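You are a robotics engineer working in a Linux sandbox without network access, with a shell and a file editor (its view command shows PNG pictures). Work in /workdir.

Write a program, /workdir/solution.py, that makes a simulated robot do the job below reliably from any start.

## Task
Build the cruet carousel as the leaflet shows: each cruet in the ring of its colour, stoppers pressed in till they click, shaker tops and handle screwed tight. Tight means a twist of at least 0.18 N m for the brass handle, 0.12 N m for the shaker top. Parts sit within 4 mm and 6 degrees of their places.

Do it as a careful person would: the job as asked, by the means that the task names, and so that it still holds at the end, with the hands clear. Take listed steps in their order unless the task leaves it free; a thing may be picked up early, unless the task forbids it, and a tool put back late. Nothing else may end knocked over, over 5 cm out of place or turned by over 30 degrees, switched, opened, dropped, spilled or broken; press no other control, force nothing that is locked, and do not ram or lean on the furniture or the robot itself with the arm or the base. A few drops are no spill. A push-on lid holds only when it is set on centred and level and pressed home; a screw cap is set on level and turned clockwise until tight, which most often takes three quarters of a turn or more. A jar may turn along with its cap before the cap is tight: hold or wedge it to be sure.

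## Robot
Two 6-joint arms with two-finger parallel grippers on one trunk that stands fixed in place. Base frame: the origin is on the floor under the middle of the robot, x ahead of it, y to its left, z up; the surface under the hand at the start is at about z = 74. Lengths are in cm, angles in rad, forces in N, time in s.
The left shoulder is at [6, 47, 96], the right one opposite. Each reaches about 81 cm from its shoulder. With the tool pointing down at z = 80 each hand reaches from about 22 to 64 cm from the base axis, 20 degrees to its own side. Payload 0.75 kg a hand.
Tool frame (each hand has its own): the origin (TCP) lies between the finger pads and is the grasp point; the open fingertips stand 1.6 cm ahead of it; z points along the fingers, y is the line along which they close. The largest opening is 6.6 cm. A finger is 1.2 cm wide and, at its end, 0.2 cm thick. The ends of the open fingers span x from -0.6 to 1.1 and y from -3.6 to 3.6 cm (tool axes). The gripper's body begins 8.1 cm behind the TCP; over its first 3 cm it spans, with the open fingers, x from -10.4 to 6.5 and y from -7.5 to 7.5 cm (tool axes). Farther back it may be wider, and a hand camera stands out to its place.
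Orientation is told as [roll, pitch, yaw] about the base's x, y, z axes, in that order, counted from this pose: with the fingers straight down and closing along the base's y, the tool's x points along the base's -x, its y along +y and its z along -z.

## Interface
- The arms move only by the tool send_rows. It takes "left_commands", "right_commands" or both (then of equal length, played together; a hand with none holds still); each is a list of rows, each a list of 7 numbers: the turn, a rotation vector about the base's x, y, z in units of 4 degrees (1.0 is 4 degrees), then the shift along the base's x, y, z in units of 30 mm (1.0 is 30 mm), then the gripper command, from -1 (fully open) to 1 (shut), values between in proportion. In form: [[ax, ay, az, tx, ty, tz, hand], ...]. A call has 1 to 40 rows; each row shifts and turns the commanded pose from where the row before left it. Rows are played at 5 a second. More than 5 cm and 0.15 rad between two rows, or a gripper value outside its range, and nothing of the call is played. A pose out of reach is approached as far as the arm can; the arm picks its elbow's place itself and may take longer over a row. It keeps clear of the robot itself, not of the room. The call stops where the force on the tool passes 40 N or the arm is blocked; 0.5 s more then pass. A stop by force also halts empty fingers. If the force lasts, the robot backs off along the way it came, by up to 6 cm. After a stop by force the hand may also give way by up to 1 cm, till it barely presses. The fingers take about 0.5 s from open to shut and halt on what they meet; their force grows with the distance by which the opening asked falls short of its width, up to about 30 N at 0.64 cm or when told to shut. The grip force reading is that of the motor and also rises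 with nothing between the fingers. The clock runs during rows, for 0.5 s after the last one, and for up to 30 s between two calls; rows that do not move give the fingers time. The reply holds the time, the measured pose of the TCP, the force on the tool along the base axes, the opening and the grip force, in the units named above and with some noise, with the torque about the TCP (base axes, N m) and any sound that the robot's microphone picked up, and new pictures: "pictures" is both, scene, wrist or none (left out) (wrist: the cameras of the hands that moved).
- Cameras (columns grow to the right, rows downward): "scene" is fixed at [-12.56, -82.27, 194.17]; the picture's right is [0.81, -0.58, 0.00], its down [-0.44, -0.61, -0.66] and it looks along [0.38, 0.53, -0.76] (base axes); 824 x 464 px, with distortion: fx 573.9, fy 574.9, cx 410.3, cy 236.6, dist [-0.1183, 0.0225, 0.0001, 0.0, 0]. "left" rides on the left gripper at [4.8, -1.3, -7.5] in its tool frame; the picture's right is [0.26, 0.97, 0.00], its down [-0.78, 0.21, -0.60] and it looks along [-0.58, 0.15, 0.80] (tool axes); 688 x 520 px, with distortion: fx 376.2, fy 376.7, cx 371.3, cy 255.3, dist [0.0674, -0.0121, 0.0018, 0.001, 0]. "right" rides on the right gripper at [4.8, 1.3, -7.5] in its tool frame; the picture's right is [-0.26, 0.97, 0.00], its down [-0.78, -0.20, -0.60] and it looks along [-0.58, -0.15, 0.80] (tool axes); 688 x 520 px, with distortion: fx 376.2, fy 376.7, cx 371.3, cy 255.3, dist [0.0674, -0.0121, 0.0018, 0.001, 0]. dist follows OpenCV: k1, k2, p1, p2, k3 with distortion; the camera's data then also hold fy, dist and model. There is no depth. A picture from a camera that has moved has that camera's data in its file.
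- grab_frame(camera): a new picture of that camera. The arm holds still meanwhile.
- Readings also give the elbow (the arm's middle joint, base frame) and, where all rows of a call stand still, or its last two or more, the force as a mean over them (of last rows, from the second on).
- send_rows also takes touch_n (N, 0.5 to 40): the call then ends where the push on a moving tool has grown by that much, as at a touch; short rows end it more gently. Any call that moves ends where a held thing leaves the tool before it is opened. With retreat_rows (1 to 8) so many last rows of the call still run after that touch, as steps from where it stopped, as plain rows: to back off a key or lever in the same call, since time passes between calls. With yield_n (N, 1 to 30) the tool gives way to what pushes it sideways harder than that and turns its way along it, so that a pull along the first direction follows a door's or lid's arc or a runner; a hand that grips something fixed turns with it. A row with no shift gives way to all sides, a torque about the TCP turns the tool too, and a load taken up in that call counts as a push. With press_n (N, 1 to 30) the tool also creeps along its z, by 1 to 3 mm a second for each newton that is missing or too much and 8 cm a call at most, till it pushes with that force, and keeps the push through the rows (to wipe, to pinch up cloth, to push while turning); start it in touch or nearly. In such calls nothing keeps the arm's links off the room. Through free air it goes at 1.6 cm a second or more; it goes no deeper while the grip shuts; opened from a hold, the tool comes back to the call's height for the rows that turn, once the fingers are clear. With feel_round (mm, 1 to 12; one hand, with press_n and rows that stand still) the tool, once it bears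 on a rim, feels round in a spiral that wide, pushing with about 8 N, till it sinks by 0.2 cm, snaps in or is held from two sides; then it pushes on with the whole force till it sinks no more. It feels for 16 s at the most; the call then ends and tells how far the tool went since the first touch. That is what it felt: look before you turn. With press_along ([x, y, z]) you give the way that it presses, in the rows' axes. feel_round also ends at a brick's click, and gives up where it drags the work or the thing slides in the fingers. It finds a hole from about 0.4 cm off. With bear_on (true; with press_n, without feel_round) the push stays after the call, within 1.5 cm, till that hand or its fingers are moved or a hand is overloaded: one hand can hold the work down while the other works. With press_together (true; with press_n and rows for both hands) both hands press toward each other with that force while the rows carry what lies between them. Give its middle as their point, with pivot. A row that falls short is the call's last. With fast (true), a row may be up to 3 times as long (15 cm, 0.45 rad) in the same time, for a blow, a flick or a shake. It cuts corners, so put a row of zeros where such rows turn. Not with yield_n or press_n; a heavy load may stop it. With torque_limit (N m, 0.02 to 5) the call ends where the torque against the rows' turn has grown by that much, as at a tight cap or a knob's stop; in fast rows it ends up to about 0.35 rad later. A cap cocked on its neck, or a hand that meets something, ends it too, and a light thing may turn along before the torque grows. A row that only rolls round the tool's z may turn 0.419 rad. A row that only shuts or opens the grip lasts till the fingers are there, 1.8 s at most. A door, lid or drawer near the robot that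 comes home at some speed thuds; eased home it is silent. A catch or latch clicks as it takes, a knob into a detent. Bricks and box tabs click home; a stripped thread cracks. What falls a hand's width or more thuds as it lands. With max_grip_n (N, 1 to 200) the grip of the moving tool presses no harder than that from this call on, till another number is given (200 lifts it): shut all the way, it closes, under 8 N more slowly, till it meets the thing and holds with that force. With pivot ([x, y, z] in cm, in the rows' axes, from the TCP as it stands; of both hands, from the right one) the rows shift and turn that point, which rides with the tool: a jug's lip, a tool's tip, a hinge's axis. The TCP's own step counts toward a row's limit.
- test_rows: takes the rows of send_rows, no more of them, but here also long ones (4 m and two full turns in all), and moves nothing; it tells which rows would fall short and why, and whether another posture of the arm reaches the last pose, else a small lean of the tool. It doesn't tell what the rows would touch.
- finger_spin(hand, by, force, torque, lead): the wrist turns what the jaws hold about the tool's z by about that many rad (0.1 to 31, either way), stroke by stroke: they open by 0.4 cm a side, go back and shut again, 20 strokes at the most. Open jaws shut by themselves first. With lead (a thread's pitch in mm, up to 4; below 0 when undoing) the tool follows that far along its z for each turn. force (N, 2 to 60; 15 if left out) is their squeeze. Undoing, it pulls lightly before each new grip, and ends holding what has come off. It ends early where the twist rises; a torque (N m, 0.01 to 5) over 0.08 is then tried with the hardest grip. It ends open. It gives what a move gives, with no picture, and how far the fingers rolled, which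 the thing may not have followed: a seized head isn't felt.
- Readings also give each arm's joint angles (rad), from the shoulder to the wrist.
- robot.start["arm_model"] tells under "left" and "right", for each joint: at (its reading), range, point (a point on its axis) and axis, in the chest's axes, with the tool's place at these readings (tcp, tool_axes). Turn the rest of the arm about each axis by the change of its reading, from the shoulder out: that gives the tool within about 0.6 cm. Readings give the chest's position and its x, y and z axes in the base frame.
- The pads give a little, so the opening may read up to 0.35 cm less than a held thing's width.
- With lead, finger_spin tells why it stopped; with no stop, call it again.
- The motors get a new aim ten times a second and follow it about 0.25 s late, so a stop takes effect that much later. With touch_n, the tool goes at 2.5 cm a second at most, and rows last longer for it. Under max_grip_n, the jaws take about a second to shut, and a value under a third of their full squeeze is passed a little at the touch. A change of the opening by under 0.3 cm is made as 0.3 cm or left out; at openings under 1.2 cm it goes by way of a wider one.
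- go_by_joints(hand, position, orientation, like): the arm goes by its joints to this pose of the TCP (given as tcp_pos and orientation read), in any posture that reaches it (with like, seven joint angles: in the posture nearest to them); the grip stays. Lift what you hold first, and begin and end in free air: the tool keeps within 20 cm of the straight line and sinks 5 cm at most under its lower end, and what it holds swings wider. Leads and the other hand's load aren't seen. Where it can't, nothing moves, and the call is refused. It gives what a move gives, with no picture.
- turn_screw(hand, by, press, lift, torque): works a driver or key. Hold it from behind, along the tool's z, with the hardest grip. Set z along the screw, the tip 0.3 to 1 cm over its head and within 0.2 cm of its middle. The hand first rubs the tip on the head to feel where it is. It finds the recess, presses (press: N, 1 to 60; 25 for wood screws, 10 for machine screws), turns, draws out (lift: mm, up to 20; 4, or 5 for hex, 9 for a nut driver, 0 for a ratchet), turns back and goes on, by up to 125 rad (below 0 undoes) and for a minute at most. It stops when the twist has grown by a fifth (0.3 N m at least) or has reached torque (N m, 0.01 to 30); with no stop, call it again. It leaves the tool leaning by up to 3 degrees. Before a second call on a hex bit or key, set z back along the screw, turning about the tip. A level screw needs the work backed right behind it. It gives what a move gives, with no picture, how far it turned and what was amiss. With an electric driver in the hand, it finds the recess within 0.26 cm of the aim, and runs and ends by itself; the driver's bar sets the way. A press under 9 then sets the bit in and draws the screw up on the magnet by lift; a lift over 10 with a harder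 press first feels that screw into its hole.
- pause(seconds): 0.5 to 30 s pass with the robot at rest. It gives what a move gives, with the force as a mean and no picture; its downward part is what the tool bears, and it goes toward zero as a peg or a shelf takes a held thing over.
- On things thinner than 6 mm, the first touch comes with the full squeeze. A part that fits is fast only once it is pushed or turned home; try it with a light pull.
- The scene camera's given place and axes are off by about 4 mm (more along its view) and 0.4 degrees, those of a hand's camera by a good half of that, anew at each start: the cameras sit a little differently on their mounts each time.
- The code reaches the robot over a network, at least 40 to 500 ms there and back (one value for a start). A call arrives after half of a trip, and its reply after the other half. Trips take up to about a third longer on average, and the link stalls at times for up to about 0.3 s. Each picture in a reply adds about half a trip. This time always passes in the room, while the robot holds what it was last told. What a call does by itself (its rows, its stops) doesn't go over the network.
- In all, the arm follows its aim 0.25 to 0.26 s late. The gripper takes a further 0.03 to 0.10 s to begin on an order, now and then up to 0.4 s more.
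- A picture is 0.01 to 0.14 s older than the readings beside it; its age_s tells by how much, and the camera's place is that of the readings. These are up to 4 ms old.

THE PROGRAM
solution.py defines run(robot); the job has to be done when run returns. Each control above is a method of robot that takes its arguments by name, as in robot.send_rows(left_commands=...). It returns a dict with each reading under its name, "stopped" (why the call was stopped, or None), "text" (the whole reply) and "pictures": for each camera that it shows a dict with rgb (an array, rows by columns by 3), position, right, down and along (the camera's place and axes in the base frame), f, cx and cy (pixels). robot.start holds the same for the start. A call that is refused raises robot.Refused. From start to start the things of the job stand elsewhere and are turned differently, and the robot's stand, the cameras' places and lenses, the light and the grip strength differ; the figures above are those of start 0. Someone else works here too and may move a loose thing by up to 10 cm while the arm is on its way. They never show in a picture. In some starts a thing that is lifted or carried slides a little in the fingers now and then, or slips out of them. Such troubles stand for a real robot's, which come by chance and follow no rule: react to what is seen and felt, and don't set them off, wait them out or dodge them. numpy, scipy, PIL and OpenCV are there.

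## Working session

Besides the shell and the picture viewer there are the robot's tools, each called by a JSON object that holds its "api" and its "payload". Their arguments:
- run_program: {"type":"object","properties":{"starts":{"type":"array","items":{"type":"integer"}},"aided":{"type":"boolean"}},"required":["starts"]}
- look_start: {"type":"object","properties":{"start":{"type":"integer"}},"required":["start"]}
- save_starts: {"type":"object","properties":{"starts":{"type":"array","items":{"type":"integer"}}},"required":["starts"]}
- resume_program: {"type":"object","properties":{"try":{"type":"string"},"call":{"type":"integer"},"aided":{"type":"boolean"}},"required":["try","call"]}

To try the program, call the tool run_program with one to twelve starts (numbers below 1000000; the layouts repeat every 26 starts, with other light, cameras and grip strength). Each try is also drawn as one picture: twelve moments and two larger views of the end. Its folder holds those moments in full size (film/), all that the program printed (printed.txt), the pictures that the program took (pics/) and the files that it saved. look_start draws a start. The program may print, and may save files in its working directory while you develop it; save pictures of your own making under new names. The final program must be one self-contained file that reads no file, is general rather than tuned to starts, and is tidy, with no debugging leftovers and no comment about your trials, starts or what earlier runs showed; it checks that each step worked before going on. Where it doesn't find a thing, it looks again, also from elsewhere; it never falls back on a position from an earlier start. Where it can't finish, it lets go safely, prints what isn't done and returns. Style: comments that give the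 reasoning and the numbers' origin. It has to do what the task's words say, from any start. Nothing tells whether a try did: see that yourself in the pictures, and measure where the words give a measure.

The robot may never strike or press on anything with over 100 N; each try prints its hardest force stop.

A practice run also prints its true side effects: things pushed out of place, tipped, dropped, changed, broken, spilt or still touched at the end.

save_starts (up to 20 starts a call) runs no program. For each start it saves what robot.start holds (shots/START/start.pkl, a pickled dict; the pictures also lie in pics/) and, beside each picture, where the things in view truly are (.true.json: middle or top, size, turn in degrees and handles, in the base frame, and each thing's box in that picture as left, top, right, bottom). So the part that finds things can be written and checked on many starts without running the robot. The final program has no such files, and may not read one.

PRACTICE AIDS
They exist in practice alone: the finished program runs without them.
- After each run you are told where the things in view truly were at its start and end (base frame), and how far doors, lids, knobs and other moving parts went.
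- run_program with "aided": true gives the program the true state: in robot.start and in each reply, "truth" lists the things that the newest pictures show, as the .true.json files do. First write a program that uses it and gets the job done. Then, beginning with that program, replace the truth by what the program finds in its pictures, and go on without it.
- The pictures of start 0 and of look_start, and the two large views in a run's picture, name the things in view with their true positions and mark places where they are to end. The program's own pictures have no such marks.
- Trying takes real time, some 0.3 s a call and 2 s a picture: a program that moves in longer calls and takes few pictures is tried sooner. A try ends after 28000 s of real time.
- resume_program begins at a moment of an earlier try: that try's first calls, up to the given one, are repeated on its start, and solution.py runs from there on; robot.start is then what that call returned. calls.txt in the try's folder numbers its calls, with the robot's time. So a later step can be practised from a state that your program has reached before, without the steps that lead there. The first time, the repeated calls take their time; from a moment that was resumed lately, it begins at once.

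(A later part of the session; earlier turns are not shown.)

```bash
cd /workdir; cat src/i_work.py src/l_hands.py
```

```text
OVER_TRAYS = TRAY + 9.0 + TIP_Z  # with the tool this high, the fingertips pass over the tallest loose part


class Bench:
    """What stands where, and the hands' ways between it."""

    def __init__(self, link):
        self.link = link
        self.arms = self.left, self.right = Arm(link, "left"), Arm(link, "right")
        self.observer = None
        self.forget()

    def forget(self):
        self.things, self.trays = [], []
        # As posts: the table, and the plate that the arms stand on, which ends at x = 20 with its top at 83.3.
        self.fixtures = np.array([[45.0, 0.0, 200.0, TABLE], [20.6 - 1000.0, 0.0, 1000.0, 83.5]])

    def other(self, arm):
        return self.left if arm is self.right else self.right

    def add_fixtures(self, points, radius, top):
        self.fixtures = np.r_[self.fixtures, np.c_[points[:, :2], np.full(len(points), radius), np.zeros(len(points)) + top]]

    def posts(self, *left_out):
        held = [arm.held for arm in self.arms]
        return np.concatenate([self.fixtures] + [t.posts() for t in self.things if t not in (*held, *left_out)])

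    def clearance(self, arm, pose, posts):
        """How far the hand is from the posts: with what it holds, or empty at any opening, as that may change on the way."""
        if arm.held:
            points = [BODY_POINTS, finger_points(arm.opening), arm.hold.apply(arm.held.skin())]
        else:
            points = [BODY_POINTS] + [finger_points(opening) for opening in (0.0, FULL_OPENING / 2, FULL_OPENING)]
        return gap(pose.apply(np.concatenate(points)), posts)

    def clear_above(self, arm, pose, room=1.2):
        """The lowest pose straight above this one that leaves the hand that much room."""
        posts = self.posts()
        for rise in np.arange(0.0, 25.0, 0.5):
            if self.clearance(arm, pose.shifted(UP * rise), posts) >= room:
                break
        return pose.shifted(UP * rise)

    def rise(self, arm):
        """Lifts the hand straight up till it is clear of everything."""
        arm.move(arm.within_reach(self.clear_above(arm, arm.pose())), pace=1.2)

    def route(self, arm, goal):
        """Poses on the way to goal: straight up, and over at the lowest height that is clear."""
        ends, posts = (arm.pose(), goal), self.posts()
        lowest = min(end.p[2] for end in ends)
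        # Someone may have moved a part: the empty hand keeps above them all.
        for level in (lowest if arm.held else max(lowest, OVER_TRAYS)) + np.arange(0.0, 30.0, 1.5):
            tops = [arm.within_reach(end.shifted(UP * (level - end.p[2]))) if level > end.p[2] else end for end in ends]
            first = arm.joints() if tops[0] is ends[0] else arm.joints_for(tops[0])
            last = arm.joints_for(tops[1])
            if first is None or last is None:
                continue
            poses = [arm.chain.true_pose(q) for q in arm.way(first, last, 2.0)]
            # The arm strays by up to a centimetre on a long way, less so near its ends.
            if all(self.clearance(arm, pose, posts) > min(2.0, 0.9 + 0.3 * min(np.linalg.norm(pose.p - end.p) for end in ends))
                   for pose in poses):
                return [top for top, end in zip(tops, ends) if top is not end]
        raise Trouble("no clear way for the %s hand" % arm.side)

    def travel(self, arm, goal):
        other = self.other(arm)
        if self.observer is arm:
            self.observer = None
            # Where the hands have crossed, the one that came last has to leave first.
            if (arm.pose().p[1] - other.pose().p[1]) * arm.sign < 10.0:
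                self.park(other)
        arm.move(*self.route(arm, goal), goal)

    def park(self, arm):
        """Takes a hand back to its own side, out of the other's way and high above the tray."""
        rest = Pose([33.0, 40.0 * arm.sign, 97.0], attitude(0.0))
        if np.linalg.norm(arm.pose().p - rest.p) > 3.0:
            self.travel(arm, rest)

    def make_way(self, arm, point):
        """Parks the other hand unless it is well to its own side of a point that this one is going to."""
        other = self.other(arm)
        if (other.pose().p[1] - point[1]) * other.sign < 24.0:
            self.park(other)

    def watch(self, worker, point, poses):
        """Sets the other hand's camera to see a point from another side, while the worker is in these poses.

        One camera alone tells a distance along its view only by size.
        """
        arm, posts = self.other(worker), self.posts()
        hand = cKDTree(np.concatenate([pose.apply(np.r_[BODY_POINTS, finger_points(5.0)]) for pose in poses]))
        ring = np.array([point + heading(a) for a in np.arange(12) * math.pi / 6])
        tool, best = poses[0], (-math.inf, None)
        arm.ask_opening(FULL_OPENING)
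        for distance, lean, swing in itertools.product((27.0, 33.0), (0.55, 0.3), (0.0, 0.35, -0.35, 0.7, -0.7)):
            pose = arm.facing(point, distance, arm.bearing(point) + swing, lean)
            if arm.reach_left(pose) < 1.0 or arm.joints_for(pose) is None or self.clearance(arm, pose, posts) < 2.5:
                continue
            eye = pose.apply(arm.eye)
            hidden = [thing.blocks(ring, eye) for thing in self.things if thing is not worker.held and 2.5 < thing.away(point) < 20]
            hidden += [hull_blocks(planes, tool.local(ring), tool.local(eye), 0.1) for planes in hand_hulls(3.0)]
            apart = hand.query(pose.apply(np.r_[BODY_POINTS, finger_points(FULL_OPENING)]))[0].min()
            angle = np.linalg.norm(np.cross(unit(eye - point), unit(tool.apply(worker.eye) - point)))
            merit = (0.5 * angle - np.any(hidden, axis=0).mean() - 0.03 * distance - 0.15 * abs(swing) + min(0.0, apart - 5.0)
                     - 0.01 * np.linalg.norm(pose.p - arm.pose().p))
            best = max(best, (merit, pose), key=lambda b: b[0])
        if best[0] < -3.0:
            return self.park(arm)
        if np.linalg.norm(best[1].p - arm.pose().p) > 1.5:
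            if (worker.pose().p[1] - best[1].p[1]) * worker.sign < 21.0:
                self.park(worker)
            self.travel(arm, best[1])
        self.observer = arm

    def views(self, arm):
        """New pictures of this hand's camera and, if it is watching, the other's."""
        views = [arm.look()]
        if self.observer is self.other(arm):
            views.append(self.observer.look())
            views[1].other_hands.append((views[0].tool, hand_hulls(arm.opening)))
        if arm.held:
            arm.held.pose = views[0].tool @ arm.hold
        return views

    def view_of(self, point, distance, swing=0.0):
        """A picture of a place from the nearer hand, as steeply from above as it reaches; [] if none does."""
        for arm in sorted(self.arms, key=lambda a: a.distance(point)):
            arm.ask_opening(FULL_OPENING)
            for lean in (-0.25, 0.0, 0.2, 0.4, 0.6, 0.8):
                pose = self.clear_above(arm, arm.facing(point, distance, arm.bearing(point) + swing, lean), 2.5)
                if arm.reach_left(pose) > 1.0 and arm.joints_for(pose) is not None:
                    self.make_way(arm, pose.p)
                    self.travel(arm, pose)
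                    self.observer = None
                    return [arm.look()]
        return []

    def plan(self, thing, frames, rise):
        """The best way to take a part and to put it into one of these frames, coming down by rise."""
        best, kind = Plan(), thing.kind
        around, own = self.posts(thing), thing.posts()
        if thing.upright() and frames[0].tilt() < 0.1:
            grips = [(grip_pose(kind, lean), lean) for lean in (0.0, 0.15, 0.3, 0.45, 0.6, 0.75, 0.9, 1.05)]
        else:  # a turn is best shared evenly between taking and putting
            even = (thing.pose.tilt() + frames[0].tilt()) / 2
            grips = [(side_grip(kind, sign * (even + more)), abs(more))
                     for more in (0.0, 0.12, -0.12, 0.3, -0.3, 0.5, -0.5) for sign in (1, -1)]
        for spare, (grip, cost), arm in itertools.product(SPARES, grips, self.arms):
            cost, openings = cost + SPARES[spare], (GRIPS[kind][0], open_for(kind, spare))
            if best.merit > 2.4 - cost:  # more than any stances can give
                continue
            merit, take = best_stance(arm, frames_of(thing), grip, openings, around, own, 6.0)
            if merit + 1.25 - cost > best.merit and take:
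                more, put = best_stance(arm, frames, grip, [GRIPS[kind][0] + RELEASE], around, None, rise)
                # Either stance touching something spoils the plan.
                merit = merit + more - cost + 3.0 * (min(merit, 0.0) + min(more, 0.0))
                if merit > best.merit:
                    best = Plan(merit, arm, grip, openings[1], take, put)
        return best


def slides(tool, part, reach, swing):
    """The twists by which a part can have slid between the pads: along them, and about the line between them."""
    spins = np.outer(np.arange(-round(swing / 0.08), round(swing / 0.08) + 1) * 0.08, tool.R[:, 1])
    shifts = shift_grid(tool.R[:, 0], tool.R[:, 2], reach, max(0.07, reach / 10))
    return np.concatenate([shifts + np.r_[np.cross(spin, part.pose.p - tool.p), spin] for spin in spins])


def swung(pose, centre, angle):
    """A pose turned about the upright line through centre."""
    R = turn(UP * angle)
    return Pose(centre - R @ centre, R) @ pose


class Hands:
    """Taking parts, and putting them down or into their seats."""

    def __init__(self, robot):
        self.bench = Bench(Link(robot))
        self.scout, self.carousel = Scout(self.bench), Carousel(self.bench)

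    def over(self, arm, goal):
        """A pose for the empty hand well above another."""
        top = self.bench.clear_above(arm, goal)
        return arm.within_reach(top.shifted(UP * max(0.0, OVER_TRAYS - top.p[2])))

    def sight(self, thing, views):
        """Finds a loose part close to where it was."""
        things = self.bench.things
        if thing.kind != "ball":
            scan([thing], shift_grid(X_AXIS, Y_AXIS, 0.6, 0.08), views, things)
        if len(thing.pieces) > 1:
            find_spin(thing, views)
        # The hand may shade a ball's glint; if it has gone, the fingers will tell.
        if fit([([thing], (0.25, 0.25, 0, 0, 0, 0.08))], views, things)[thing] < SEEN and thing.kind != "ball":
            self.scout.miss(thing)
            raise Trouble("the %s is not where it was" % thing.kind)

    def see_carousel(self, views):
        if not self.carousel.see(views):
            raise Trouble("the carousel is not where it was")

    def close_on(self, arm, kind, goal, force):
        """Lowers the open hand onto a part and grips it.

        It comes down in stages that each make up for the last one's miss: some parts offer only 7 mm to grip.
        """
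        for pose in (arm.within_reach(self.bench.clear_above(arm, goal)), goal.shifted(UP * 0.5)):
            # The joints' friction can pass for a touch, but not three times over.
            if arm.pose().p[2] > pose.p[2] and all(arm.lower(pose, pace=1.5, touch_n=20) or arm.pose().p[2] > pose.p[2] + 1.0
                                                   for _ in range(3)):
                raise Trouble("the hand met something on its way down to the %s" % kind)
        for _ in range(2):
            if arm.pose().p[2] > goal.p[2] + 0.15:
                arm.lower(goal, pace=0.3)
        arm.shut(force)
        if abs(arm.width - GRIPS[kind][0] + 0.15) > 0.4:  # the pads give by up to 3.5 mm
            raise Trouble("the fingers missed the %s" % kind)

    def pick(self, thing, plan):
        arm, bench, goal = plan.arm, self.bench, plan.take @ plan.grip
        # The camera looks ahead of the fingers, so a hand that leans outward has the part below its picture.
        blind = self.over(arm, goal).local(thing.middle())[0] > 2.5
        if blind:
            self.sight(thing, bench.view_of(thing.middle(), 23.0))
        bench.make_way(arm, thing.middle())
        arm.ask_opening(plan.opening)
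        bench.travel(arm, self.over(arm, goal))
        if not blind:
            self.sight(thing, [arm.look()])
        frame = min(frames_of(thing), key=lambda f: np.linalg.norm(f.R - plan.take.R))
        if plan.opening < open_for(thing.kind):
            arm.line_up(arm.within_reach(bench.clear_above(arm, frame @ plan.grip)), 0.12)
        try:
            self.close_on(arm, thing.kind, frame @ plan.grip, 20 if thing.kind == "ball" else 30)  # a ball can squirt out
        except Trouble:
            self.scout.miss(thing)
            raise
        arm.held, arm.hold = thing, arm.pose().inverse() @ thing.pose
        arm.hold.p[1] -= arm.hold.apply(UP * GRIPS[thing.kind][2])[1]  # the fingers have centred it
        bench.rise(arm)

    def let_go(self, arm):
        """Opens the fingers to where they have most room, lest one of them drags the part along, and lifts the hand."""
        arm.relax()
        pose = arm.pose()
        if arm.held:
            arm.held.pose, arm.held = arm.held_pose(), None
        if arm.grip == 1.0:
            posts = self.bench.posts()
            posts = posts[posts[:, 3] > pose.apply(UP * TIP_Z)[2] + 0.3]
            widths = np.minimum(arm.opening + RELEASE * np.array([1.0, 1.4, 1.9, 2.4]), FULL_OPENING)
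            arm.set_opening(max(widths, key=lambda width: gap(pose.apply(finger_points(width)), posts)))
        self.bench.rise(arm)

    def look(self, arm, host=None):
        """Measures how the part lies in the hand and, in the same pictures, where its host is.

        Tells whether the part shows in the hand about as it was taken.
        """
        views, things, part = self.bench.views(arm), self.bench.things, arm.held
        loose = [([part], (0.1, 0.1, 0.1, 0.03, 0.03, 0.03))]
        if host:
            self.see_carousel(views)
            loose.append((self.carousel.parts(), (0.05, 0.05, 0.03, 0.003, 0.003, 0.01)))
            if host.kind in CRUETS:  # it has 1.3 mm of play in its ring
                scan([host], shift_grid(X_AXIS, Y_AXIS, 0.22, 0.05), views, things)
                loose.append(([host], (0.08, 0.08, 0.03, 0.005, 0.005, 0)))
        tool, trials = views[0].tool, []
        # If it shows poorly, it may have slid in the fingers; but a wide search also finds more by chance.
        for reach, swing, chance in ((0.4, 0.0, 0.0), (1.2, 0.5, 0.04)):
            part.pose = tool @ arm.hold
            if part.kind != "ball":
                scan([part], slides(tool, part, reach, swing), views, things)
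            share = fit(loose, views, things, (4, 3, 2, 2), True)[part]
            trials.append((share - chance, tool.inverse() @ part.pose))
            if share > LIKELY:
                break
        share, hold = max(trials, key=lambda trial: trial[0])
        if share > SEEN:
            arm.hold = hold
        return share > SEEN or part.kind == "ball"

    def passes(self, arm, seat, R, catch, aside):
        """Pushes the part 5 mm past a height at which it could catch; tells whether it went."""
        arm.push(arm.holding_at(seat.place(catch - 0.5) + aside, R), pace=0.5)
        x, y, z = arm.held_pose().p - seat.place()
        return z < catch - 0.17 and math.hypot(x, y) < 0.5

    def insert(self, arm, seat, R):
        """Brings the held part into its seat, with the hand's axes near R."""
        bench, entry = self.bench, seat.catches[0]
        near = arm.holding_at(seat.place(entry + 2.5), R)
        bench.watch(arm, seat.place(entry), [near.shifted(-UP * 2.0), near.shifted(UP * 4.0)])
        top = arm.within_reach(bench.clear_above(arm, near))
        bench.travel(arm, top)
        if top.p[2] > near.p[2] + 0.6:  # the way down passes close by other parts
            self.look(arm, seat.host)
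        for attempt in range(7):
            arm.approach(arm.holding_at(seat.place(entry + 1.0), R), pace=1.5)
            if not self.look(arm, seat.host):
                raise Trouble("the %s does not lie in the hand as it should" % arm.held.kind)
            # After two failures the pictures may be off by a millimetre: try all round.
            aside = heading(2.4 * attempt) * (0.12 if attempt > 1 else 0.0)
            arm.line_up(arm.holding_at(seat.place(entry + 0.35) + aside, R), seat.tolerance)
            if all(self.passes(arm, seat, R, catch, aside) for catch in seat.catches):
                arm.push(arm.holding_at(seat.place(seat.lowest) + aside, R), pace=0.6)
                return
        raise Trouble("the %s does not go in" % arm.held.kind)

    def mount(self, thing, seat, plan):
        """Takes a part to its seat, and makes sure that it stays there."""
        arm = plan.arm
        self.pick(thing, plan)
        self.bench.link.clicked = False
        self.insert(arm, seat, (plan.put @ plan.grip).R)
        self.let_go(arm)
        if not self.carousel.takes(self.bench.views(arm), thing, seat):
            self.scout.miss(thing)
            raise Trouble("the %s does not show in its seat" % thing.kind)

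    def free_spots(self, thing, arms):
        """The roomiest places on the trays for a part, preferring those near it and in easy reach of one of the arms."""
        bench = self.bench
        grid = np.array([(x, y, 0.0) for x in np.arange(-14, 15.0) for y in np.arange(-13, 14.0)])
        spots = np.concatenate([tray.pose.apply(grid) for tray in bench.trays])
        spots[:, 2] = TRAY
        posts = bench.posts(thing)
        posts = posts[posts[:, 3] > TRAY + 0.2]
        room = (np.linalg.norm(spots[:, None, :2] - posts[:, :2], axis=2) - posts[:, 2]).min(axis=1) - thing.size
        far = np.min([arm.distance(spots) for arm in arms], axis=0)
        merit = np.minimum(room, 4.0) - 0.04 * thing.away(spots) - 0.1 * np.abs(far - 46.0) - 100.0 * (room < 0.3)
        best = []
        while len(best) < 3 and (not best or merit.max() > -50.0):
            best.append(spots[merit.argmax()])
            merit[np.linalg.norm(spots - best[-1], axis=1) < 4.0] = -math.inf
        return best

    def put_down(self, arm, frame, R):
        """Sets the held part down in a frame, with the hand's axes near R."""
        bench, thing, axis = self.bench, arm.held, frame.R[:, 2]
        bench.make_way(arm, frame.p)
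        bench.observer = None
        bench.travel(arm, arm.within_reach(bench.clear_above(arm, arm.holding_at(frame.p, R, axis), 2.0)))
        known = self.look(arm)
        arm.approach(arm.holding_at(frame.p + UP * 0.6, R, axis), pace=1.2)
        arm.push(arm.holding_at(frame.p - UP * 0.2, R, axis), pace=0.3)
        self.let_go(arm)
        thing.pose = Pose([*thing.pose.p[:2], frame.p[2]], frame.R)
        if not known:  # a search will tell which way up it is
            self.scout.miss(thing)

    def put_back(self, arm):
        """Returns the held part to a tray, the way up that it is."""
        thing = arm.held
        self.bench.rise(arm)
        thing.pose = arm.held_pose()
        rest = min(rests(thing.kind), key=lambda r: abs(r.tilt() - thing.pose.tilt()))
        frames = [resting(thing.kind, rest, spot, k * math.pi / 12) for spot in self.free_spots(thing, [arm]) for k in range(24)]
        x, y, _ = thing.pose.R[:, 2]
        grip = Pose(thing.pose.p, turn(UP * math.atan2(y, x)) @ rest.R).inverse() @ arm.pose()
        _, frame = best_stance(arm, frames, grip, [arm.opening + RELEASE], self.bench.posts(), None, 3.0)
        if frame is None:
            raise Trouble("there is no place for the %s" % thing.kind)
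        self.put_down(arm, frame, (frame @ grip).R)

    def set_up(self, thing, make_room=True):
        """Moves a part one step nearer to standing upright in a roomy place.

        One that is upside down, or lies where the hand can't raise it, is first laid down crosswise to
        the arm: there the wrist can lean either way. If it is hemmed in, a neighbour is moved instead.
        """
        bench, spots, now = self.bench, self.free_spots(thing, self.bench.arms), thing.pose
        stood = [frame for spot in spots for frame in frames_at(spot)]
        plan = Plan() if thing.inverted() else bench.plan(thing, stood, 3.0)
        for spot, yaw in itertools.product(spots, (1.8, -1.8, 1.2, -1.2, 2.4, -2.4)):
            if plan.sound() or thing.upright():
                break
            bearing = min(bench.arms, key=lambda arm: arm.distance(spot)).bearing(spot)
            laid = thing.pose = resting(thing.kind, rests(thing.kind)[1], spot, bearing + yaw)
            raisable, thing.pose = bench.plan(thing, stood, 3.0).sound(), now
            if raisable:
                plan = max(plan, bench.plan(thing, frames_at(laid.p, laid.R[:, 2]), 3.0), key=lambda p: p.merit)
        if not plan.bearable():
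            others = [t for t in bench.things if t.upright() and t is not thing and t not in self.carousel.parts()]
            others = [t for t in others if t.away(thing.middle()) < t.radius + 10.0]  # as far as the hand's body reaches
            if not (others and make_room):
                raise Trouble("there is no clear grip for the %s" % thing.kind)
            return self.set_up(max(others, key=lambda t: t.height - t.away(thing.middle())), False)
        self.pick(thing, plan)
        self.put_down(plan.arm, plan.put, (plan.put @ plan.grip).R)
```

```bash
cd /workdir; cat src/e_parts.py src/k_carousel.py; cat dev/wrap.py
```

```text
TABLE = 74.0  # from the robot's description
TRAY = 74.5  # the trays' floors are 5 mm thick
POCKET_CIRCLE, RING_CIRCLE = 4.6, 6.8


def _one(*args, **kwargs):
    return [(Shape(*args, **kwargs), np.zeros(3))]


def _around(shape, radius, count):
    return [(shape, radius * heading(2 * math.pi * k / count)) for k in range(count)]


# The kit's parts (cm), measured by fitting these sections to close views from several sides.
_SHAKER = _one([(0, 0), (1.82, 0), (2.0, 0.25), (2.0, 4.23), (1.4, 4.66), (1.4, 6.0), (1.03, 6.0), (1.03, 4.6),
                (0, 4.6)], rims=[1, 3, 4, 5, 6])
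_BOTTLE = _one([(0, 0), (1.8, 0), (2.0, 0.27), (1.98, 4.88), (1.08, 6.27), (1.08, 7.62), (0.65, 7.62), (0.65, 6.2),
                (0, 6.2)], rims=[1, 4, 5, 6])
KINDS = {
    "foot": _one([(0, 0), (8.5, 0), (8.5, 1.0), (8.02, 1.55), (5.32, 1.55), (3.89, 1.55), (0.6, 1.55), (0.6, 6.7),
                  (0.5, 6.88), (0.4, 6.88), (0.4, 9.0), (0.28, 9.15), (0, 9.15)], rims=[1, 2, 3, 4, 5, 6, 8, 11]),
    "cage": _one([(0.65, 0), (6.1, 0), (6.1, 1.0), (1.4, 1.0), (1.4, 1.87), (0.65, 1.87)])
    + _around(Shape([(1.06, 0), (1.2, 0), (1.2, 1.0), (1.06, 1.0)], rims=[3], limbs=False, solid=False),
              POCKET_CIRCLE, 6),
    "ball": [(Sphere(1.0), np.zeros(3))],
    "platter": _one([(0.65, 0), (9.8, 0), (9.8, 0.87), (9.65, 1.0), (1.69, 1.0), (1.69, 3.22), (0.68, 3.22)],
                    rims=[1, 2, 4, 5, 6])
    + _around(Shape([(0, 1.0), (2.42, 1.0), (2.42, 1.8), (2.32, 1.8), (2.13, 1.58), (2.13, 1.03), (0, 1.03)],
                    rims=[1, 2, 4, 5]), RING_CIRCLE, 5),
    "collar": _one([(0.45, 0), (1.4, 0), (1.4, 0.8), (0.52, 0.8)]),
    "handle": _one([(0, 0), (1.26, 0), (1.26, 1.59), (0.55, 2.09), (0.55, 4.3), (1.27, 4.61), (1.27, 5.81),
                    (0.78, 6.33), (0, 6.33)]),
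    "pepper": _SHAKER,
    "salt": _SHAKER,
    "chilli": _one([(0, 0), (1.85, 0), (2.0, 0.22), (2.0, 4.8), (1.64, 4.8), (1.64, 0.8), (0, 0.8)], rims=[1, 3, 4]),
    "vinegar": _BOTTLE,
    "soy": _BOTTLE,
    "lid": _one([(0, 0), (1.5, 0), (1.5, 0.68), (2.0, 0.68), (2.0, 0.98), (0.69, 1.42), (0.69, 2.58), (0.5, 2.8),
                 (0, 2.8)]),
    "stopper": _one([(0, 0), (0.5, 0), (0.63, 0.15), (0.63, 0.9), (1.1, 0.9), (1.1, 2.2), (0.8, 2.58), (0, 2.58)],
                    rims=[1, 4, 6]),
    "top": _one([(1.43, 0), (1.66, 0), (1.66, 1.56), (0, 1.56), (0, 1.38), (1.43, 1.38)]),
}

COUNTS = {**dict.fromkeys(KINDS, 1), "ball": 6, "stopper": 2, "top": 2}
CRUETS = ("soy", "vinegar", "chilli", "salt", "pepper")

# Colours as shares of white. A cruet's is the mean of its own and that of its ring, which is lit from above.
COLOURS = {"soy": (0.15, 0.15, 0.14), "vinegar": (0.5, 0.16, 0.13), "chilli": (0.24, 0.41, 0.3),
           "salt": (0.68, 0.68, 0.66), "pepper": (0.17, 0.25, 0.4), "lid": (0.3, 0.5, 0.36),
           "handle": (0.4, 0.27, 0.06), "collar": (0.55, 0.42, 0.11), "stopper": (0.72, 0.7, 0.66),
           "top": (0.55, 0.55, 0.53), "ball": (0.42, 0.38, 0.32)}


def colour_gap(colours, kind):
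    """How unlike a kind the median of some colours is: by hue, and less by brightness, which shade changes."""
    r, g, b = np.log((np.median(colours, axis=0) + 0.03) / (np.array(COLOURS[kind]) + 0.03))
    return math.hypot(r - g, b - g, 0.5 * g)


# Per kind (cm): the height of its seat over its host's underside, the heights over the seat at which
# it can catch on the way down, how high it stays when merely set on, and how well it has to be lined up.
FITS = {
    "cage": (1.55, (7.6, 5.3), 0.0, 0.14),
    "ball": (0.0, (1.0,), 0.0, 0.2),
    "platter": (3.55, (5.6, 3.3), 0.0, 0.14),
    "collar": (6.88, (2.27,), 0.0, 0.09),
    "handle": (7.68, (1.47,), 0.74, 0.09),
    **dict.fromkeys(CRUETS, (1.03, (0.77,), 0.0, 0.14)),
    "lid": (4.12, (0.68,), 0.0, 0.09),
    "stopper": (6.72, (0.9,), 0.1, 0.09),
    "top": (4.66, (1.34,), 0.51, 0.09),
}
SEEN = 0.25  # the share of its edges that a part shows at least in a single close view
HOSTS = {"lid": ("chilli",), "stopper": ("soy", "vinegar"), "top": ("salt", "pepper")}


class Seat:
    """The place of one part on its host."""

    def __init__(self, kind, host, offset):
        height, self.catches, self.proud, self.tolerance = FITS[kind]
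        self.host, self.offset = host, offset + UP * height
        # It is pushed a little onto its rest; a ball is dropped, as the fingers reach below its middle.
        self.lowest = 0.4 if kind == "ball" else self.proud - 0.25
        # From above, heights err by up to 4 mm; a cruet that has caught on its ring stands 8 mm high.
        self.highest = self.proud + (0.5 if kind in CRUETS else 0.3)
        self.loose = self.proud > 0  # it has yet to be screwed down or pressed in
        self.turned = 0.0

    def place(self, above=0.0):
        return self.host.pose.apply(self.offset) + UP * above

    def holds(self, thing):
        """Whether a thing sits in it: by the task's 4 mm and 6 degrees, but for a thread not yet screwed down."""
        x, y, z = thing.pose.p - self.place()
        return math.hypot(x, y) < 0.4 and -0.3 < z < self.highest and thing.pose.tilt() < 0.1


class Carousel:
    """The foot and the parts on it. They are taken to spin as one with the rotor: the cage, later the platter."""

    def __init__(self, bench):
        self.bench, self.foot = bench, None
        self.seats = {}
        self.covered = {}  # the same for the parts that the platter hides
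        self.rotor = None
        self.rings = None  # the cruet that belongs in each of the platter's rings

    def parts(self):
        return [self.foot, *self.seats]

    def lacks(self, kind):
        """How many parts of a kind are still to be mounted."""
        return COUNTS[kind] - sum(part.kind == kind for part in (*self.covered, *self.seats))

    def open_seats(self, kind):
        if kind == "ball":
            spots = [(self.rotor, offset) for _, offset in self.rotor.pieces[1:]]
        elif kind in CRUETS:
            spots = [(self.rotor, self.rotor.pieces[1 + self.rings.index(kind)][1])]
        else:
            spots = [(part, np.zeros(3)) for part in self.parts() if part.kind in HOSTS.get(kind, ("foot",))]
        taken = [seat.place() for part, seat in self.seats.items() if part.kind == kind]
        seats = [Seat(kind, *spot) for spot in spots]
        return [seat for seat in seats if all(np.linalg.norm(seat.place() - place) > 1.0 for place in taken)]

    def add(self, thing, seat):
        if thing.kind in DECKS:
            self.covered, self.seats, self.rotor = self.seats, {}, thing
            self.bench.things = [other for other in self.bench.things if other not in self.covered]
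            self.foot.pose = Pose(self.foot.pose.p, thing.pose.R)
        self.seats[thing] = seat
        self.arrange()

    def remove(self, thing):
        del self.seats[thing]
        if thing is self.rotor:
            self.covered, self.seats, self.rotor = {}, self.covered, next(iter(self.covered), None)
            self.bench.things += self.seats

    def takes(self, views, thing, seat):
        """Counts a part as mounted if the views show the carousel with the part in its seat."""
        before = self.foot.pose
        self.add(thing, seat)
        if not (self.see(views) and self.measure(views, thing, seat) and seat.holds(thing)):
            self.remove(thing)
            self.foot.pose = before
        self.arrange()
        return thing in self.seats

    def arrange(self, spin=0.0):
        """Stands the foot level on the table, spun on by an angle, and puts each part at its seat."""
        x, y, _ = self.foot.pose.p
        R = turn(UP * (math.atan2(self.foot.pose.R[1, 0], self.foot.pose.R[0, 0]) + spin))
        self.foot.pose = Pose([x, y, TABLE], R)
        for thing, seat in self.seats.items():
            thing.pose = Pose(seat.place(seat.proud), R)

    def find_spin(self, views, reach):
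        """Spins it by up to reach to where it matches best; in sectors, as outlines change with the spin."""
        trials, fine = [], np.outer(np.arange(-13, 14) * 0.008, [0, 0, 0, 0, 0, 1])
        for sector in np.arange(-round(reach / 0.2), round(reach / 0.2) + 1) * 0.2:
            self.arrange(sector)
            twist, score = best_twist(self.parts(), fine, views, self.bench.things)
            trials.append((score - 0.03 * abs(sector), sector + twist[5]))
            self.arrange(-sector)
        self.arrange(max(trials)[1])

    def see(self, views):
        """Finds its place, close to where it was, and its spin; tells whether it shows there."""
        before = self.foot.pose
        for reach in (0.0, 2.5):
            if self.match(views, reach) > SEEN:
                return True
            self.foot.pose = before
            self.arrange()
            for view in views:
                view.update()
        return False

    def match(self, views, reach):
        """Fits it to the views, after a search within reach; returns the share of its edges that show."""
        self.arrange()
        parts, things = self.parts(), self.bench.things
        if reach:  # by the discs' rims alone, which look the same at any spin
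            rims = [Thing(part.kind, part.pose, rims_only=True) for part in parts if part.kind in DECKS]
            shift = best_twist(rims, shift_grid(X_AXIS, Y_AXIS, reach, 0.1), views, things)[0]
            self.foot.pose = self.foot.pose.moved(shift)
        if self.rotor:
            self.find_spin(views, math.pi / (len(self.rotor.pieces) - 1))
        # Play in the wrist puts each view off by up to 6 mm of its own.
        self.arrange()
        shifts = [best_twist(parts, shift_grid(X_AXIS, Y_AXIS, 0.72, 0.08), [view], things)[0][:3] for view in views]
        for view, shift in zip(views, shifts):
            view.shift(shifts[0] - shift)
        self.foot.pose = self.foot.pose.shifted(shifts[0])
        self.find_spin(views, 0.0)
        if self.rings:
            self.count_rings(views)
        return fit([(parts, (0.2, 0.2, 0.05, 0.01, 0.01, 0.02))], views, things, (4, 3, 2), True)[self.rotor or self.foot]

    def measure(self, views, thing, seat):
        """Finds a part that should be at its seat, by itself; tells whether it shows there."""
        things = self.bench.things
        thing.pose = Pose(seat.place(seat.proud), turn(UP * math.atan2(thing.pose.R[1, 0], thing.pose.R[0, 0])))
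        if thing.kind == "ball":
            return fit([([thing], (0.1, 0.1, 0, 0, 0, 0))], views, things, (5, 3, 2, 2), True)[thing] > SEEN
        if thing.kind in DECKS:
            find_spin(thing, views)
        rises = np.arange(-0.1, seat.catches[-1] + 0.3, 0.04) - seat.proud
        scan([thing], np.outer(rises, [0, 0, 1, 0, 0, 0]), views, things)
        share = fit([([thing], (0.15, 0.15, 0.15, 0.03, 0.03, 0.03))], views, things, (5, 3, 2, 2), True)[thing]
        # The rims of an empty seat can pass for those of its part, so they must not show themselves.
        return share > max(SEEN, showing_through(thing, seat.host, views, things) + 0.12)

    def ring_gaps(self, views, kinds):
        """For each ring, how unlike each of these cruets its colour is; zeros for one that does not show."""
        colours = [self.rotor.colours(views, self.bench.things, piece) for piece in range(1, 6)]
        return np.array([[colour_gap(own, kind) if len(own) > 8 else 0.0 for kind in kinds] for own in colours])

    def read_rings(self, views):
        """Gives each ring the cruet of its colour."""
        gaps = self.ring_gaps(views, CRUETS)
        rings, cruets = linear_sum_assignment(gaps)
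        if not (gaps.any(axis=1) & (gaps[rings, cruets] < 0.8)).all():
            raise Trouble("the rings' colours are unclear")
        self.rings = [CRUETS[k] for k in cruets]

    def count_rings(self, views):
        """Edges tell the spin only up to a fifth of a turn; the rings' colours tell the rest."""
        gaps = self.ring_gaps(views, self.rings)
        costs = [np.trace(np.roll(gaps, -fifths, axis=0)) for fifths in range(5)]
        if min(costs) < costs[0] - 0.8:
            self.arrange(np.argmin(costs) * 2 * math.pi / 5)

    def spin_to_face(self, point, arm):
        """The spin that brings a point on the rotor nearest to an arm."""
        x, y, _ = point - self.foot.pose.p
        return wrap(arm.bearing(self.foot.pose.p) + math.pi - math.atan2(y, x))


# ---------------------------------------------------------------- development wrapper
import pickle as _pk, time as _tm, os as _os, glob as _gl, sys as _sy, traceback as _tb, resource as _rs
np.set_printoptions(precision=2, suppress=True, linewidth=220)
class _Late(BaseException): pass
class _D: troubles = 0; until = 1e18; n = 0; link = None; depth = 0; pending = None; f = None; job = None; last = ''
def _log(*a):
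    if _D.f is None: _D.f = open('log.txt', 'w')
    print('%4d %6.1f %s' % (_D.n, _D.link.reply['t'] if _D.link else 0, ' ' * _D.depth) + ' '.join(str(x) for x in a), file=_D.f, flush=True)
def _sh(x):
    if isinstance(x, Arm): return x.side[0].upper()
    if isinstance(x, Thing): return '%s%s' % (x.kind, x.pose.p) + ('' if x.pose.tilt() < .03 else '/%.0fdeg' % math.degrees(x.pose.tilt()))
    if isinstance(x, Pose): return '%s/%.2f' % (x.p, math.acos(np.clip(-x.R[2, 2], -1, 1)))
    if isinstance(x, Seat): return 'seat%s' % x.place()
    if isinstance(x, Plan): return 'plan(%.2f %s %s)' % (x.merit, x.arm and x.arm.side[0], x.grip and '%.2f' % math.acos(np.clip(-x.grip.R[2, 2], -1, 1)))
    if isinstance(x, Stroke): return 'stroke(%.2f %s %s %.2f %s)' % (x.merit, x.arm and x.arm.side[0], x.thing and x.thing.kind, x.angle, x.start and _sh(x.start))
    if isinstance(x, (float, np.floating)): return '%.2f' % x
    if isinstance(x, np.ndarray): return str(x) if x.ndim == 1 else '.'
    if isinstance(x, (list, tuple)): return '[%s]' % ' '.join(map(_sh, x)) if len(x) < 4 else '[%d]' % len(x)
    if isinstance(x, (View, Chart)): return 'v'
    return str(x)
def _trace(cls, names, after=None):
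    for name in names.split():
        if not hasattr(cls, name): continue
        def make(fn, name):
            def wrapped(self, *a, **k):
                _log('>' + name, *map(_sh, ((self,) if isinstance(self, Arm) else ()) + a)); _D.depth += 1; c = _tm.process_time()
                try: r = fn(self, *a, **k)
                finally: _D.depth -= 1
                c = _tm.process_time() - c
                if r is not None or c > 5: _log('<' + name, _sh(r), 'cpu %.0f' % c if c > 2 else '')
                return r
            return wrapped
        setattr(cls, name, make(getattr(cls, name), name))
def _after(cls, names, fn):
    for name in names.split():
        def make(old, name):
            def wrapped(self, *a, **k):
                r = old(self, *a, **k); s = fn(self, r, *a, **k)
                if s: _log('.' + name, s)
                return r
            return wrapped
        if hasattr(cls, name): setattr(cls, name, make(getattr(cls, name), name))
def _miss(arm, goal):
    pt = arm.hold.p if arm.held else np.zeros(3)
    return '%s miss %s F %s' % (_sh(arm), np.round(10 * (arm.pose().apply(pt) - goal.apply(pt)), 1), np.array(arm.reading('wrist_force')))
_after(Arm, 'approach push', lambda s, r, g, *a, **k: _miss(s, g) + ' z %.2f' % g.p[2])
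_after(Arm, 'bear', lambda s, r, p, f, **k: _miss(s, p[-1]) + ' n %d f %.0f w %.2f tw %.3f' % (len(p), np.linalg.norm(f), s.opening, np.dot(s.reading('ft_torque'), s.read_pose().R[:, 2]) / s.read_pose().R[2, 2]))
_after(Arm, 'shut', lambda s, r, *a: 'w %.2f grip %.1f' % (s.opening, s.reading('finger_force')))
_after(Hands, 'look', lambda s, r, arm, *a: '%s hold %s tilt %.1f w %.2f' % (r, arm.hold.p, math.degrees(arm.held_pose().tilt()), arm.opening))
_after(Carousel, 'measure', lambda s, r, v, t, seat: '%s %s off %s tilt %.1f' % (t.kind, r, np.round(10 * (t.pose.p - seat.place()), 1), math.degrees(t.pose.tilt())))
_after(Scout, 'take_stock', lambda s, r: ' '.join(_sh(t) for t in s.bench.things))
_after(Bench, 'watch', lambda s, r, *a: s.observer and _sh(s.observer) + _sh(s.observer.pose()) or 'none')
_after(Carousel, 'read_rings', lambda s, r, *a: str(s.rings))
_trace(Scout, 'take_stock spot miss')
_after(Wrench, 'turn', lambda s, r, *a: 'turned %.2f surplus %.2f loose %s' % (s.seat.turned, s.surplus, s.seat.loose))
_trace(Bench, 'park')
_trace(Hands, 'pick let_go insert mount put_down put_back set_up')
_trace(Turner, 'hover_over drag spin_stroke bring_round screw_stroke screw press')
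_trace(Job, 'review overview free_hand')
_look0, _fit0, _call0 = Arm.look, fit, Link.call
def _look(self):
    v = _look0(self); v.n, v.side = _D.n, self.side
    with open('views.pkl', 'ab') as f:
        _pk.dump(dict(n=v.n, side=v.side, q=v.q, tool=(v.read_tool.p, v.read_tool.R), opening=v.opening, read=(v.read.p, v.read.R), focal=v.focal, centre=v.centre, dist=v.dist), f)
    return v
Arm.look = _look
def fit(loose, views, others=(), *a, **k):
    before = [g[0].pose.p.copy() for g, _ in loose]
    r = _fit0(loose, views, others, *a, **k)
    if len(views) <= 4:
        _log('  fit', ' '.join('%s %.2f' % (t.kind[:4], x) for t, x in r.items()), *[np.round(10 * (g[0].pose.p - b), 1) for (g, _), b in zip(loose, before)])
        _D.pending = dict(views=[(v.n, v.side, [(p.p, p.R) for p, _ in v.other_hands]) for v in views], arms={x.side: (x.chain.errors.copy(), x.chain.white) for x in _D.job.bench.arms},
                          things=[(t.kind, t.pose.p.copy(), t.pose.R.copy(), t in r) for t in dict.fromkeys([*r, *others])])
    return r
def _call(self, name, **k):
    _D.link = self
    if _D.pending:
        with open('fits.pkl', 'ab') as f: _pk.dump(_D.pending, f)
        _D.pending = None
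    if _tm.time() > _D.until: _D.until += 1e9; raise _Late()
    _D.n += 1
    r = _call0(self, name, **k)
    odd = [l for l in r['text'].splitlines() if l.startswith('heard')] + ([r['stopped']] if r['stopped'] else [])
    if odd: _log('!!', *odd)
    with open('calls.pkl', 'ab') as f: _pk.dump((_D.n, name, k, {a: b for a, b in r.items() if a != 'pictures'}), f)
    return r
Link.call = _call
def print(*a, _p=print, **k):
    if 'file' not in k: _log('PRINT', *a); a = ('[%d]' % _D.n,) + a
    _p(*a, **k)
class _P(_pk.Pickler):
    def persistent_id(self, o):
        if isinstance(o, type) and globals().get(o.__name__) is o: return ('class', o.__name__)
        if o is _D.link.robot: return ('robot', 0)
        for k, v in KINDS.items():
            if o is v: return ('kind', k)
class _U(_pk.Unpickler):
    def persistent_load(self, i):
        return globals()[i[1]] if i[0] == 'class' else _D.robot if i[0] == 'robot' else KINDS[i[1]]
_run0 = run
def run(robot):
    _D.robot = robot
    first = 0
    if robot.start['t'] > 0:
        key = np.r_[robot.start['left_tcp_pos'], robot.start['right_tcp_pos'], robot.start['t'] / 10]
        def far(f): return np.linalg.norm(np.array(_os.path.basename(f)[:-4].split('_')[3:], float) - key)
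        f = min(sorted(_gl.glob('/workdir/runs/*/st/s_*.pkl'), reverse=True), key=far)
        first, _D.n, job = _U(open(f, 'rb')).load(); job.bench.link.reply.update(robot.start)
        print('resumed', f[14:34], 'gap %.2f' % far(f))
    else:
        job = Job(robot)
    _D.job, _D.link = job, job.bench.link
    _os.makedirs('st', exist_ok=True)
    cfg = eval(open('/workdir/dev/cfg').read()); start = int(_os.getcwd().split('start')[-1])
    _D.until = _tm.time() + 60 * cfg.get('minutes', 70); _D.k = first; mode = cfg.get(start, '')
    if mode.startswith('push'): THREADS['top'] = THREADS['top']._replace(pushes=tuple(map(float, mode.split()[1:])))
    advance = Job.advance
    def stepped(self):
        R = _D.link.reply; R.pop('pictures', None)
        key = np.r_[R['left_tcp_pos'], R['right_tcp_pos'], R['t'] / 10]
        with open('st/s_%d_%d_%s.pkl' % (_D.k, _D.n, '_'.join('%.2f' % x for x in key)), 'wb') as f: _P(f).dump((_D.k, _D.n, job))
        what = self.steps_left()[0][0] if self.checked else 'check'
        _log('== STEP', _D.k, what, 'cpu %.0f' % _tm.process_time(), 'MB', _rs.getrusage(0).ru_maxrss // 1024, 'min %.1f' % ((_tm.time() - t0) / 60)); _D.k += 1
        if what == cfg.get('stop') or _D.troubles > cfg.get('troubles', 7): raise _Late()
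        try:
            if not (mode and _experiment(self, mode, what)): advance(self)
        except Trouble: _D.troubles += 1; raise
        except Exception:
            _D.troubles += 3
            _log(_tb.format_exc()); raise Trouble('CRASH ' + _tb.format_exc()[-300:])
    Job.advance = stepped; t0 = _tm.time(); Job.__new__ = lambda *a: job; Job.__init__ = lambda *a: None
    try:
        _run0(robot)
        if cfg.get('wedge') and not job.steps_left():
            try: _wedge(job, start)
            except Exception as e: _log('WEDGE', _tb.format_exc())
            for arm in job.bench.arms: job.clear_hand(arm)
    except _Late: print('wrapper stop')
    _log('== END cpu %.0f' % _tm.process_time(), 'MB', _rs.getrusage(0).ru_maxrss // 1024, 'min %.1f' % ((_tm.time() - t0) / 60))
def _lay(job, thing, flip):
    for yaws in (np.arange(12) * math.pi / 6,):
        spots = job.free_spots(thing, job.bench.arms)
        if flip: frames = [f for s in spots for f in frames_at(s + UP * thing.height, -UP)]
        else: frames = [f for s in spots[:2] for y in yaws for p in [resting(thing.kind, rests(thing.kind)[1], s, y)] for f in frames_at(p.p, p.R[:, 2])]
        plan = job.bench.plan(thing, frames, 3.0); _log('lay', _sh(plan))
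        if plan.sound():
            job.pick(thing, plan); job.put_down(plan.arm, plan.put, (plan.put @ plan.grip).R); return True
def _experiment(job, mode, what):
    if mode == 'presslid' and what == 'mount a stopper' and not hasattr(job, 'did'):
        job.did = 1; lid = [t for t in job.carousel.seats if t.kind == 'lid'][0]
        try: job.press(lid); print('LID CLICKED')
        except Trouble as e: print('LID:', e)
        return True
    if mode.startswith('topple') and what == 'place the foot':
        for word in mode.split()[1:]:
            kind = word.rstrip('!'); _log('== TOPPLE', word)
            for stage in range(7):
                try:
                    for arm in job.bench.arms:
                        if stage: job.free_hand(arm)
                    job.scout.find(job.missing([kind]))
                    thing = min(job.unmounted(kind), key=lambda t: t.pose.R[2, 2])
                    if stage == 0:
                        if thing.upright(): _lay(job, thing, False)
                        if word[-1] == '!': _lay(job, thing, True)
                        job.scout.miss(thing)
                    elif thing.upright(): print('UP', word, stage); break
                    else: job.set_up(thing)
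                except (Trouble, ValueError) as e: print('topple', word, stage, repr(e))
        raise _Late()
def _wedge(job, start):
    thing = [t for t in job.carousel.seats if t.kind == 'top'][-1]
    S = [(15, 0), (15, 4), (15, -4), (12, 4), (12, 7), (15, 7), (10, 5), (15, 2), (12, -4), (13, 10)]
    S = [S[i] for i in np.random.default_rng(start).permutation(len(S))]
    for k in range(4):
        if not S: break
        stroke = job.screw_stroke(thing); poses, arm = stroke.poses(), stroke.arm
        shift = job.hover_over(arm, thing, poses, GRIPS['top'][0] + RELEASE)
        poses = [p.shifted(shift) for p in poses]
        job.close_on(arm, 'top', poses[0], 200)
        floor, h = poses[0].p[2] - 0.53, arm.pose().p[2]
        poses = [Pose([*p.p[:2], h], p.R) for p in poses]; done = 0; w = Wrench(THREADS['top'], None)
        out = (thing.pose.p - job.carousel.foot.pose.p) * [1, 1, 0] / RING_CIRCLE
        while S and done + 18 < len(poses) and arm.pose().p[2] > floor:
            P, s = S.pop(); T = []; z0 = arm.pose().p[2]
            for _ in range(6):
                if arm.bear(poses[done + 3:done:-2][::-1], out * s - UP * P): break
                done += 3; T.append(w.felt(arm))
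                if arm.pose().p[2] < floor: break
            _log('EXP', P, s, 'T', np.round(100 * np.array(T)).astype(int).tolist(), 'dz %.1f' % (10 * (arm.pose().p[2] - z0)), 'dr %.1f' % (10 * (arm.pose().p - poses[done].p) @ out))
        job.let_go(arm)
```

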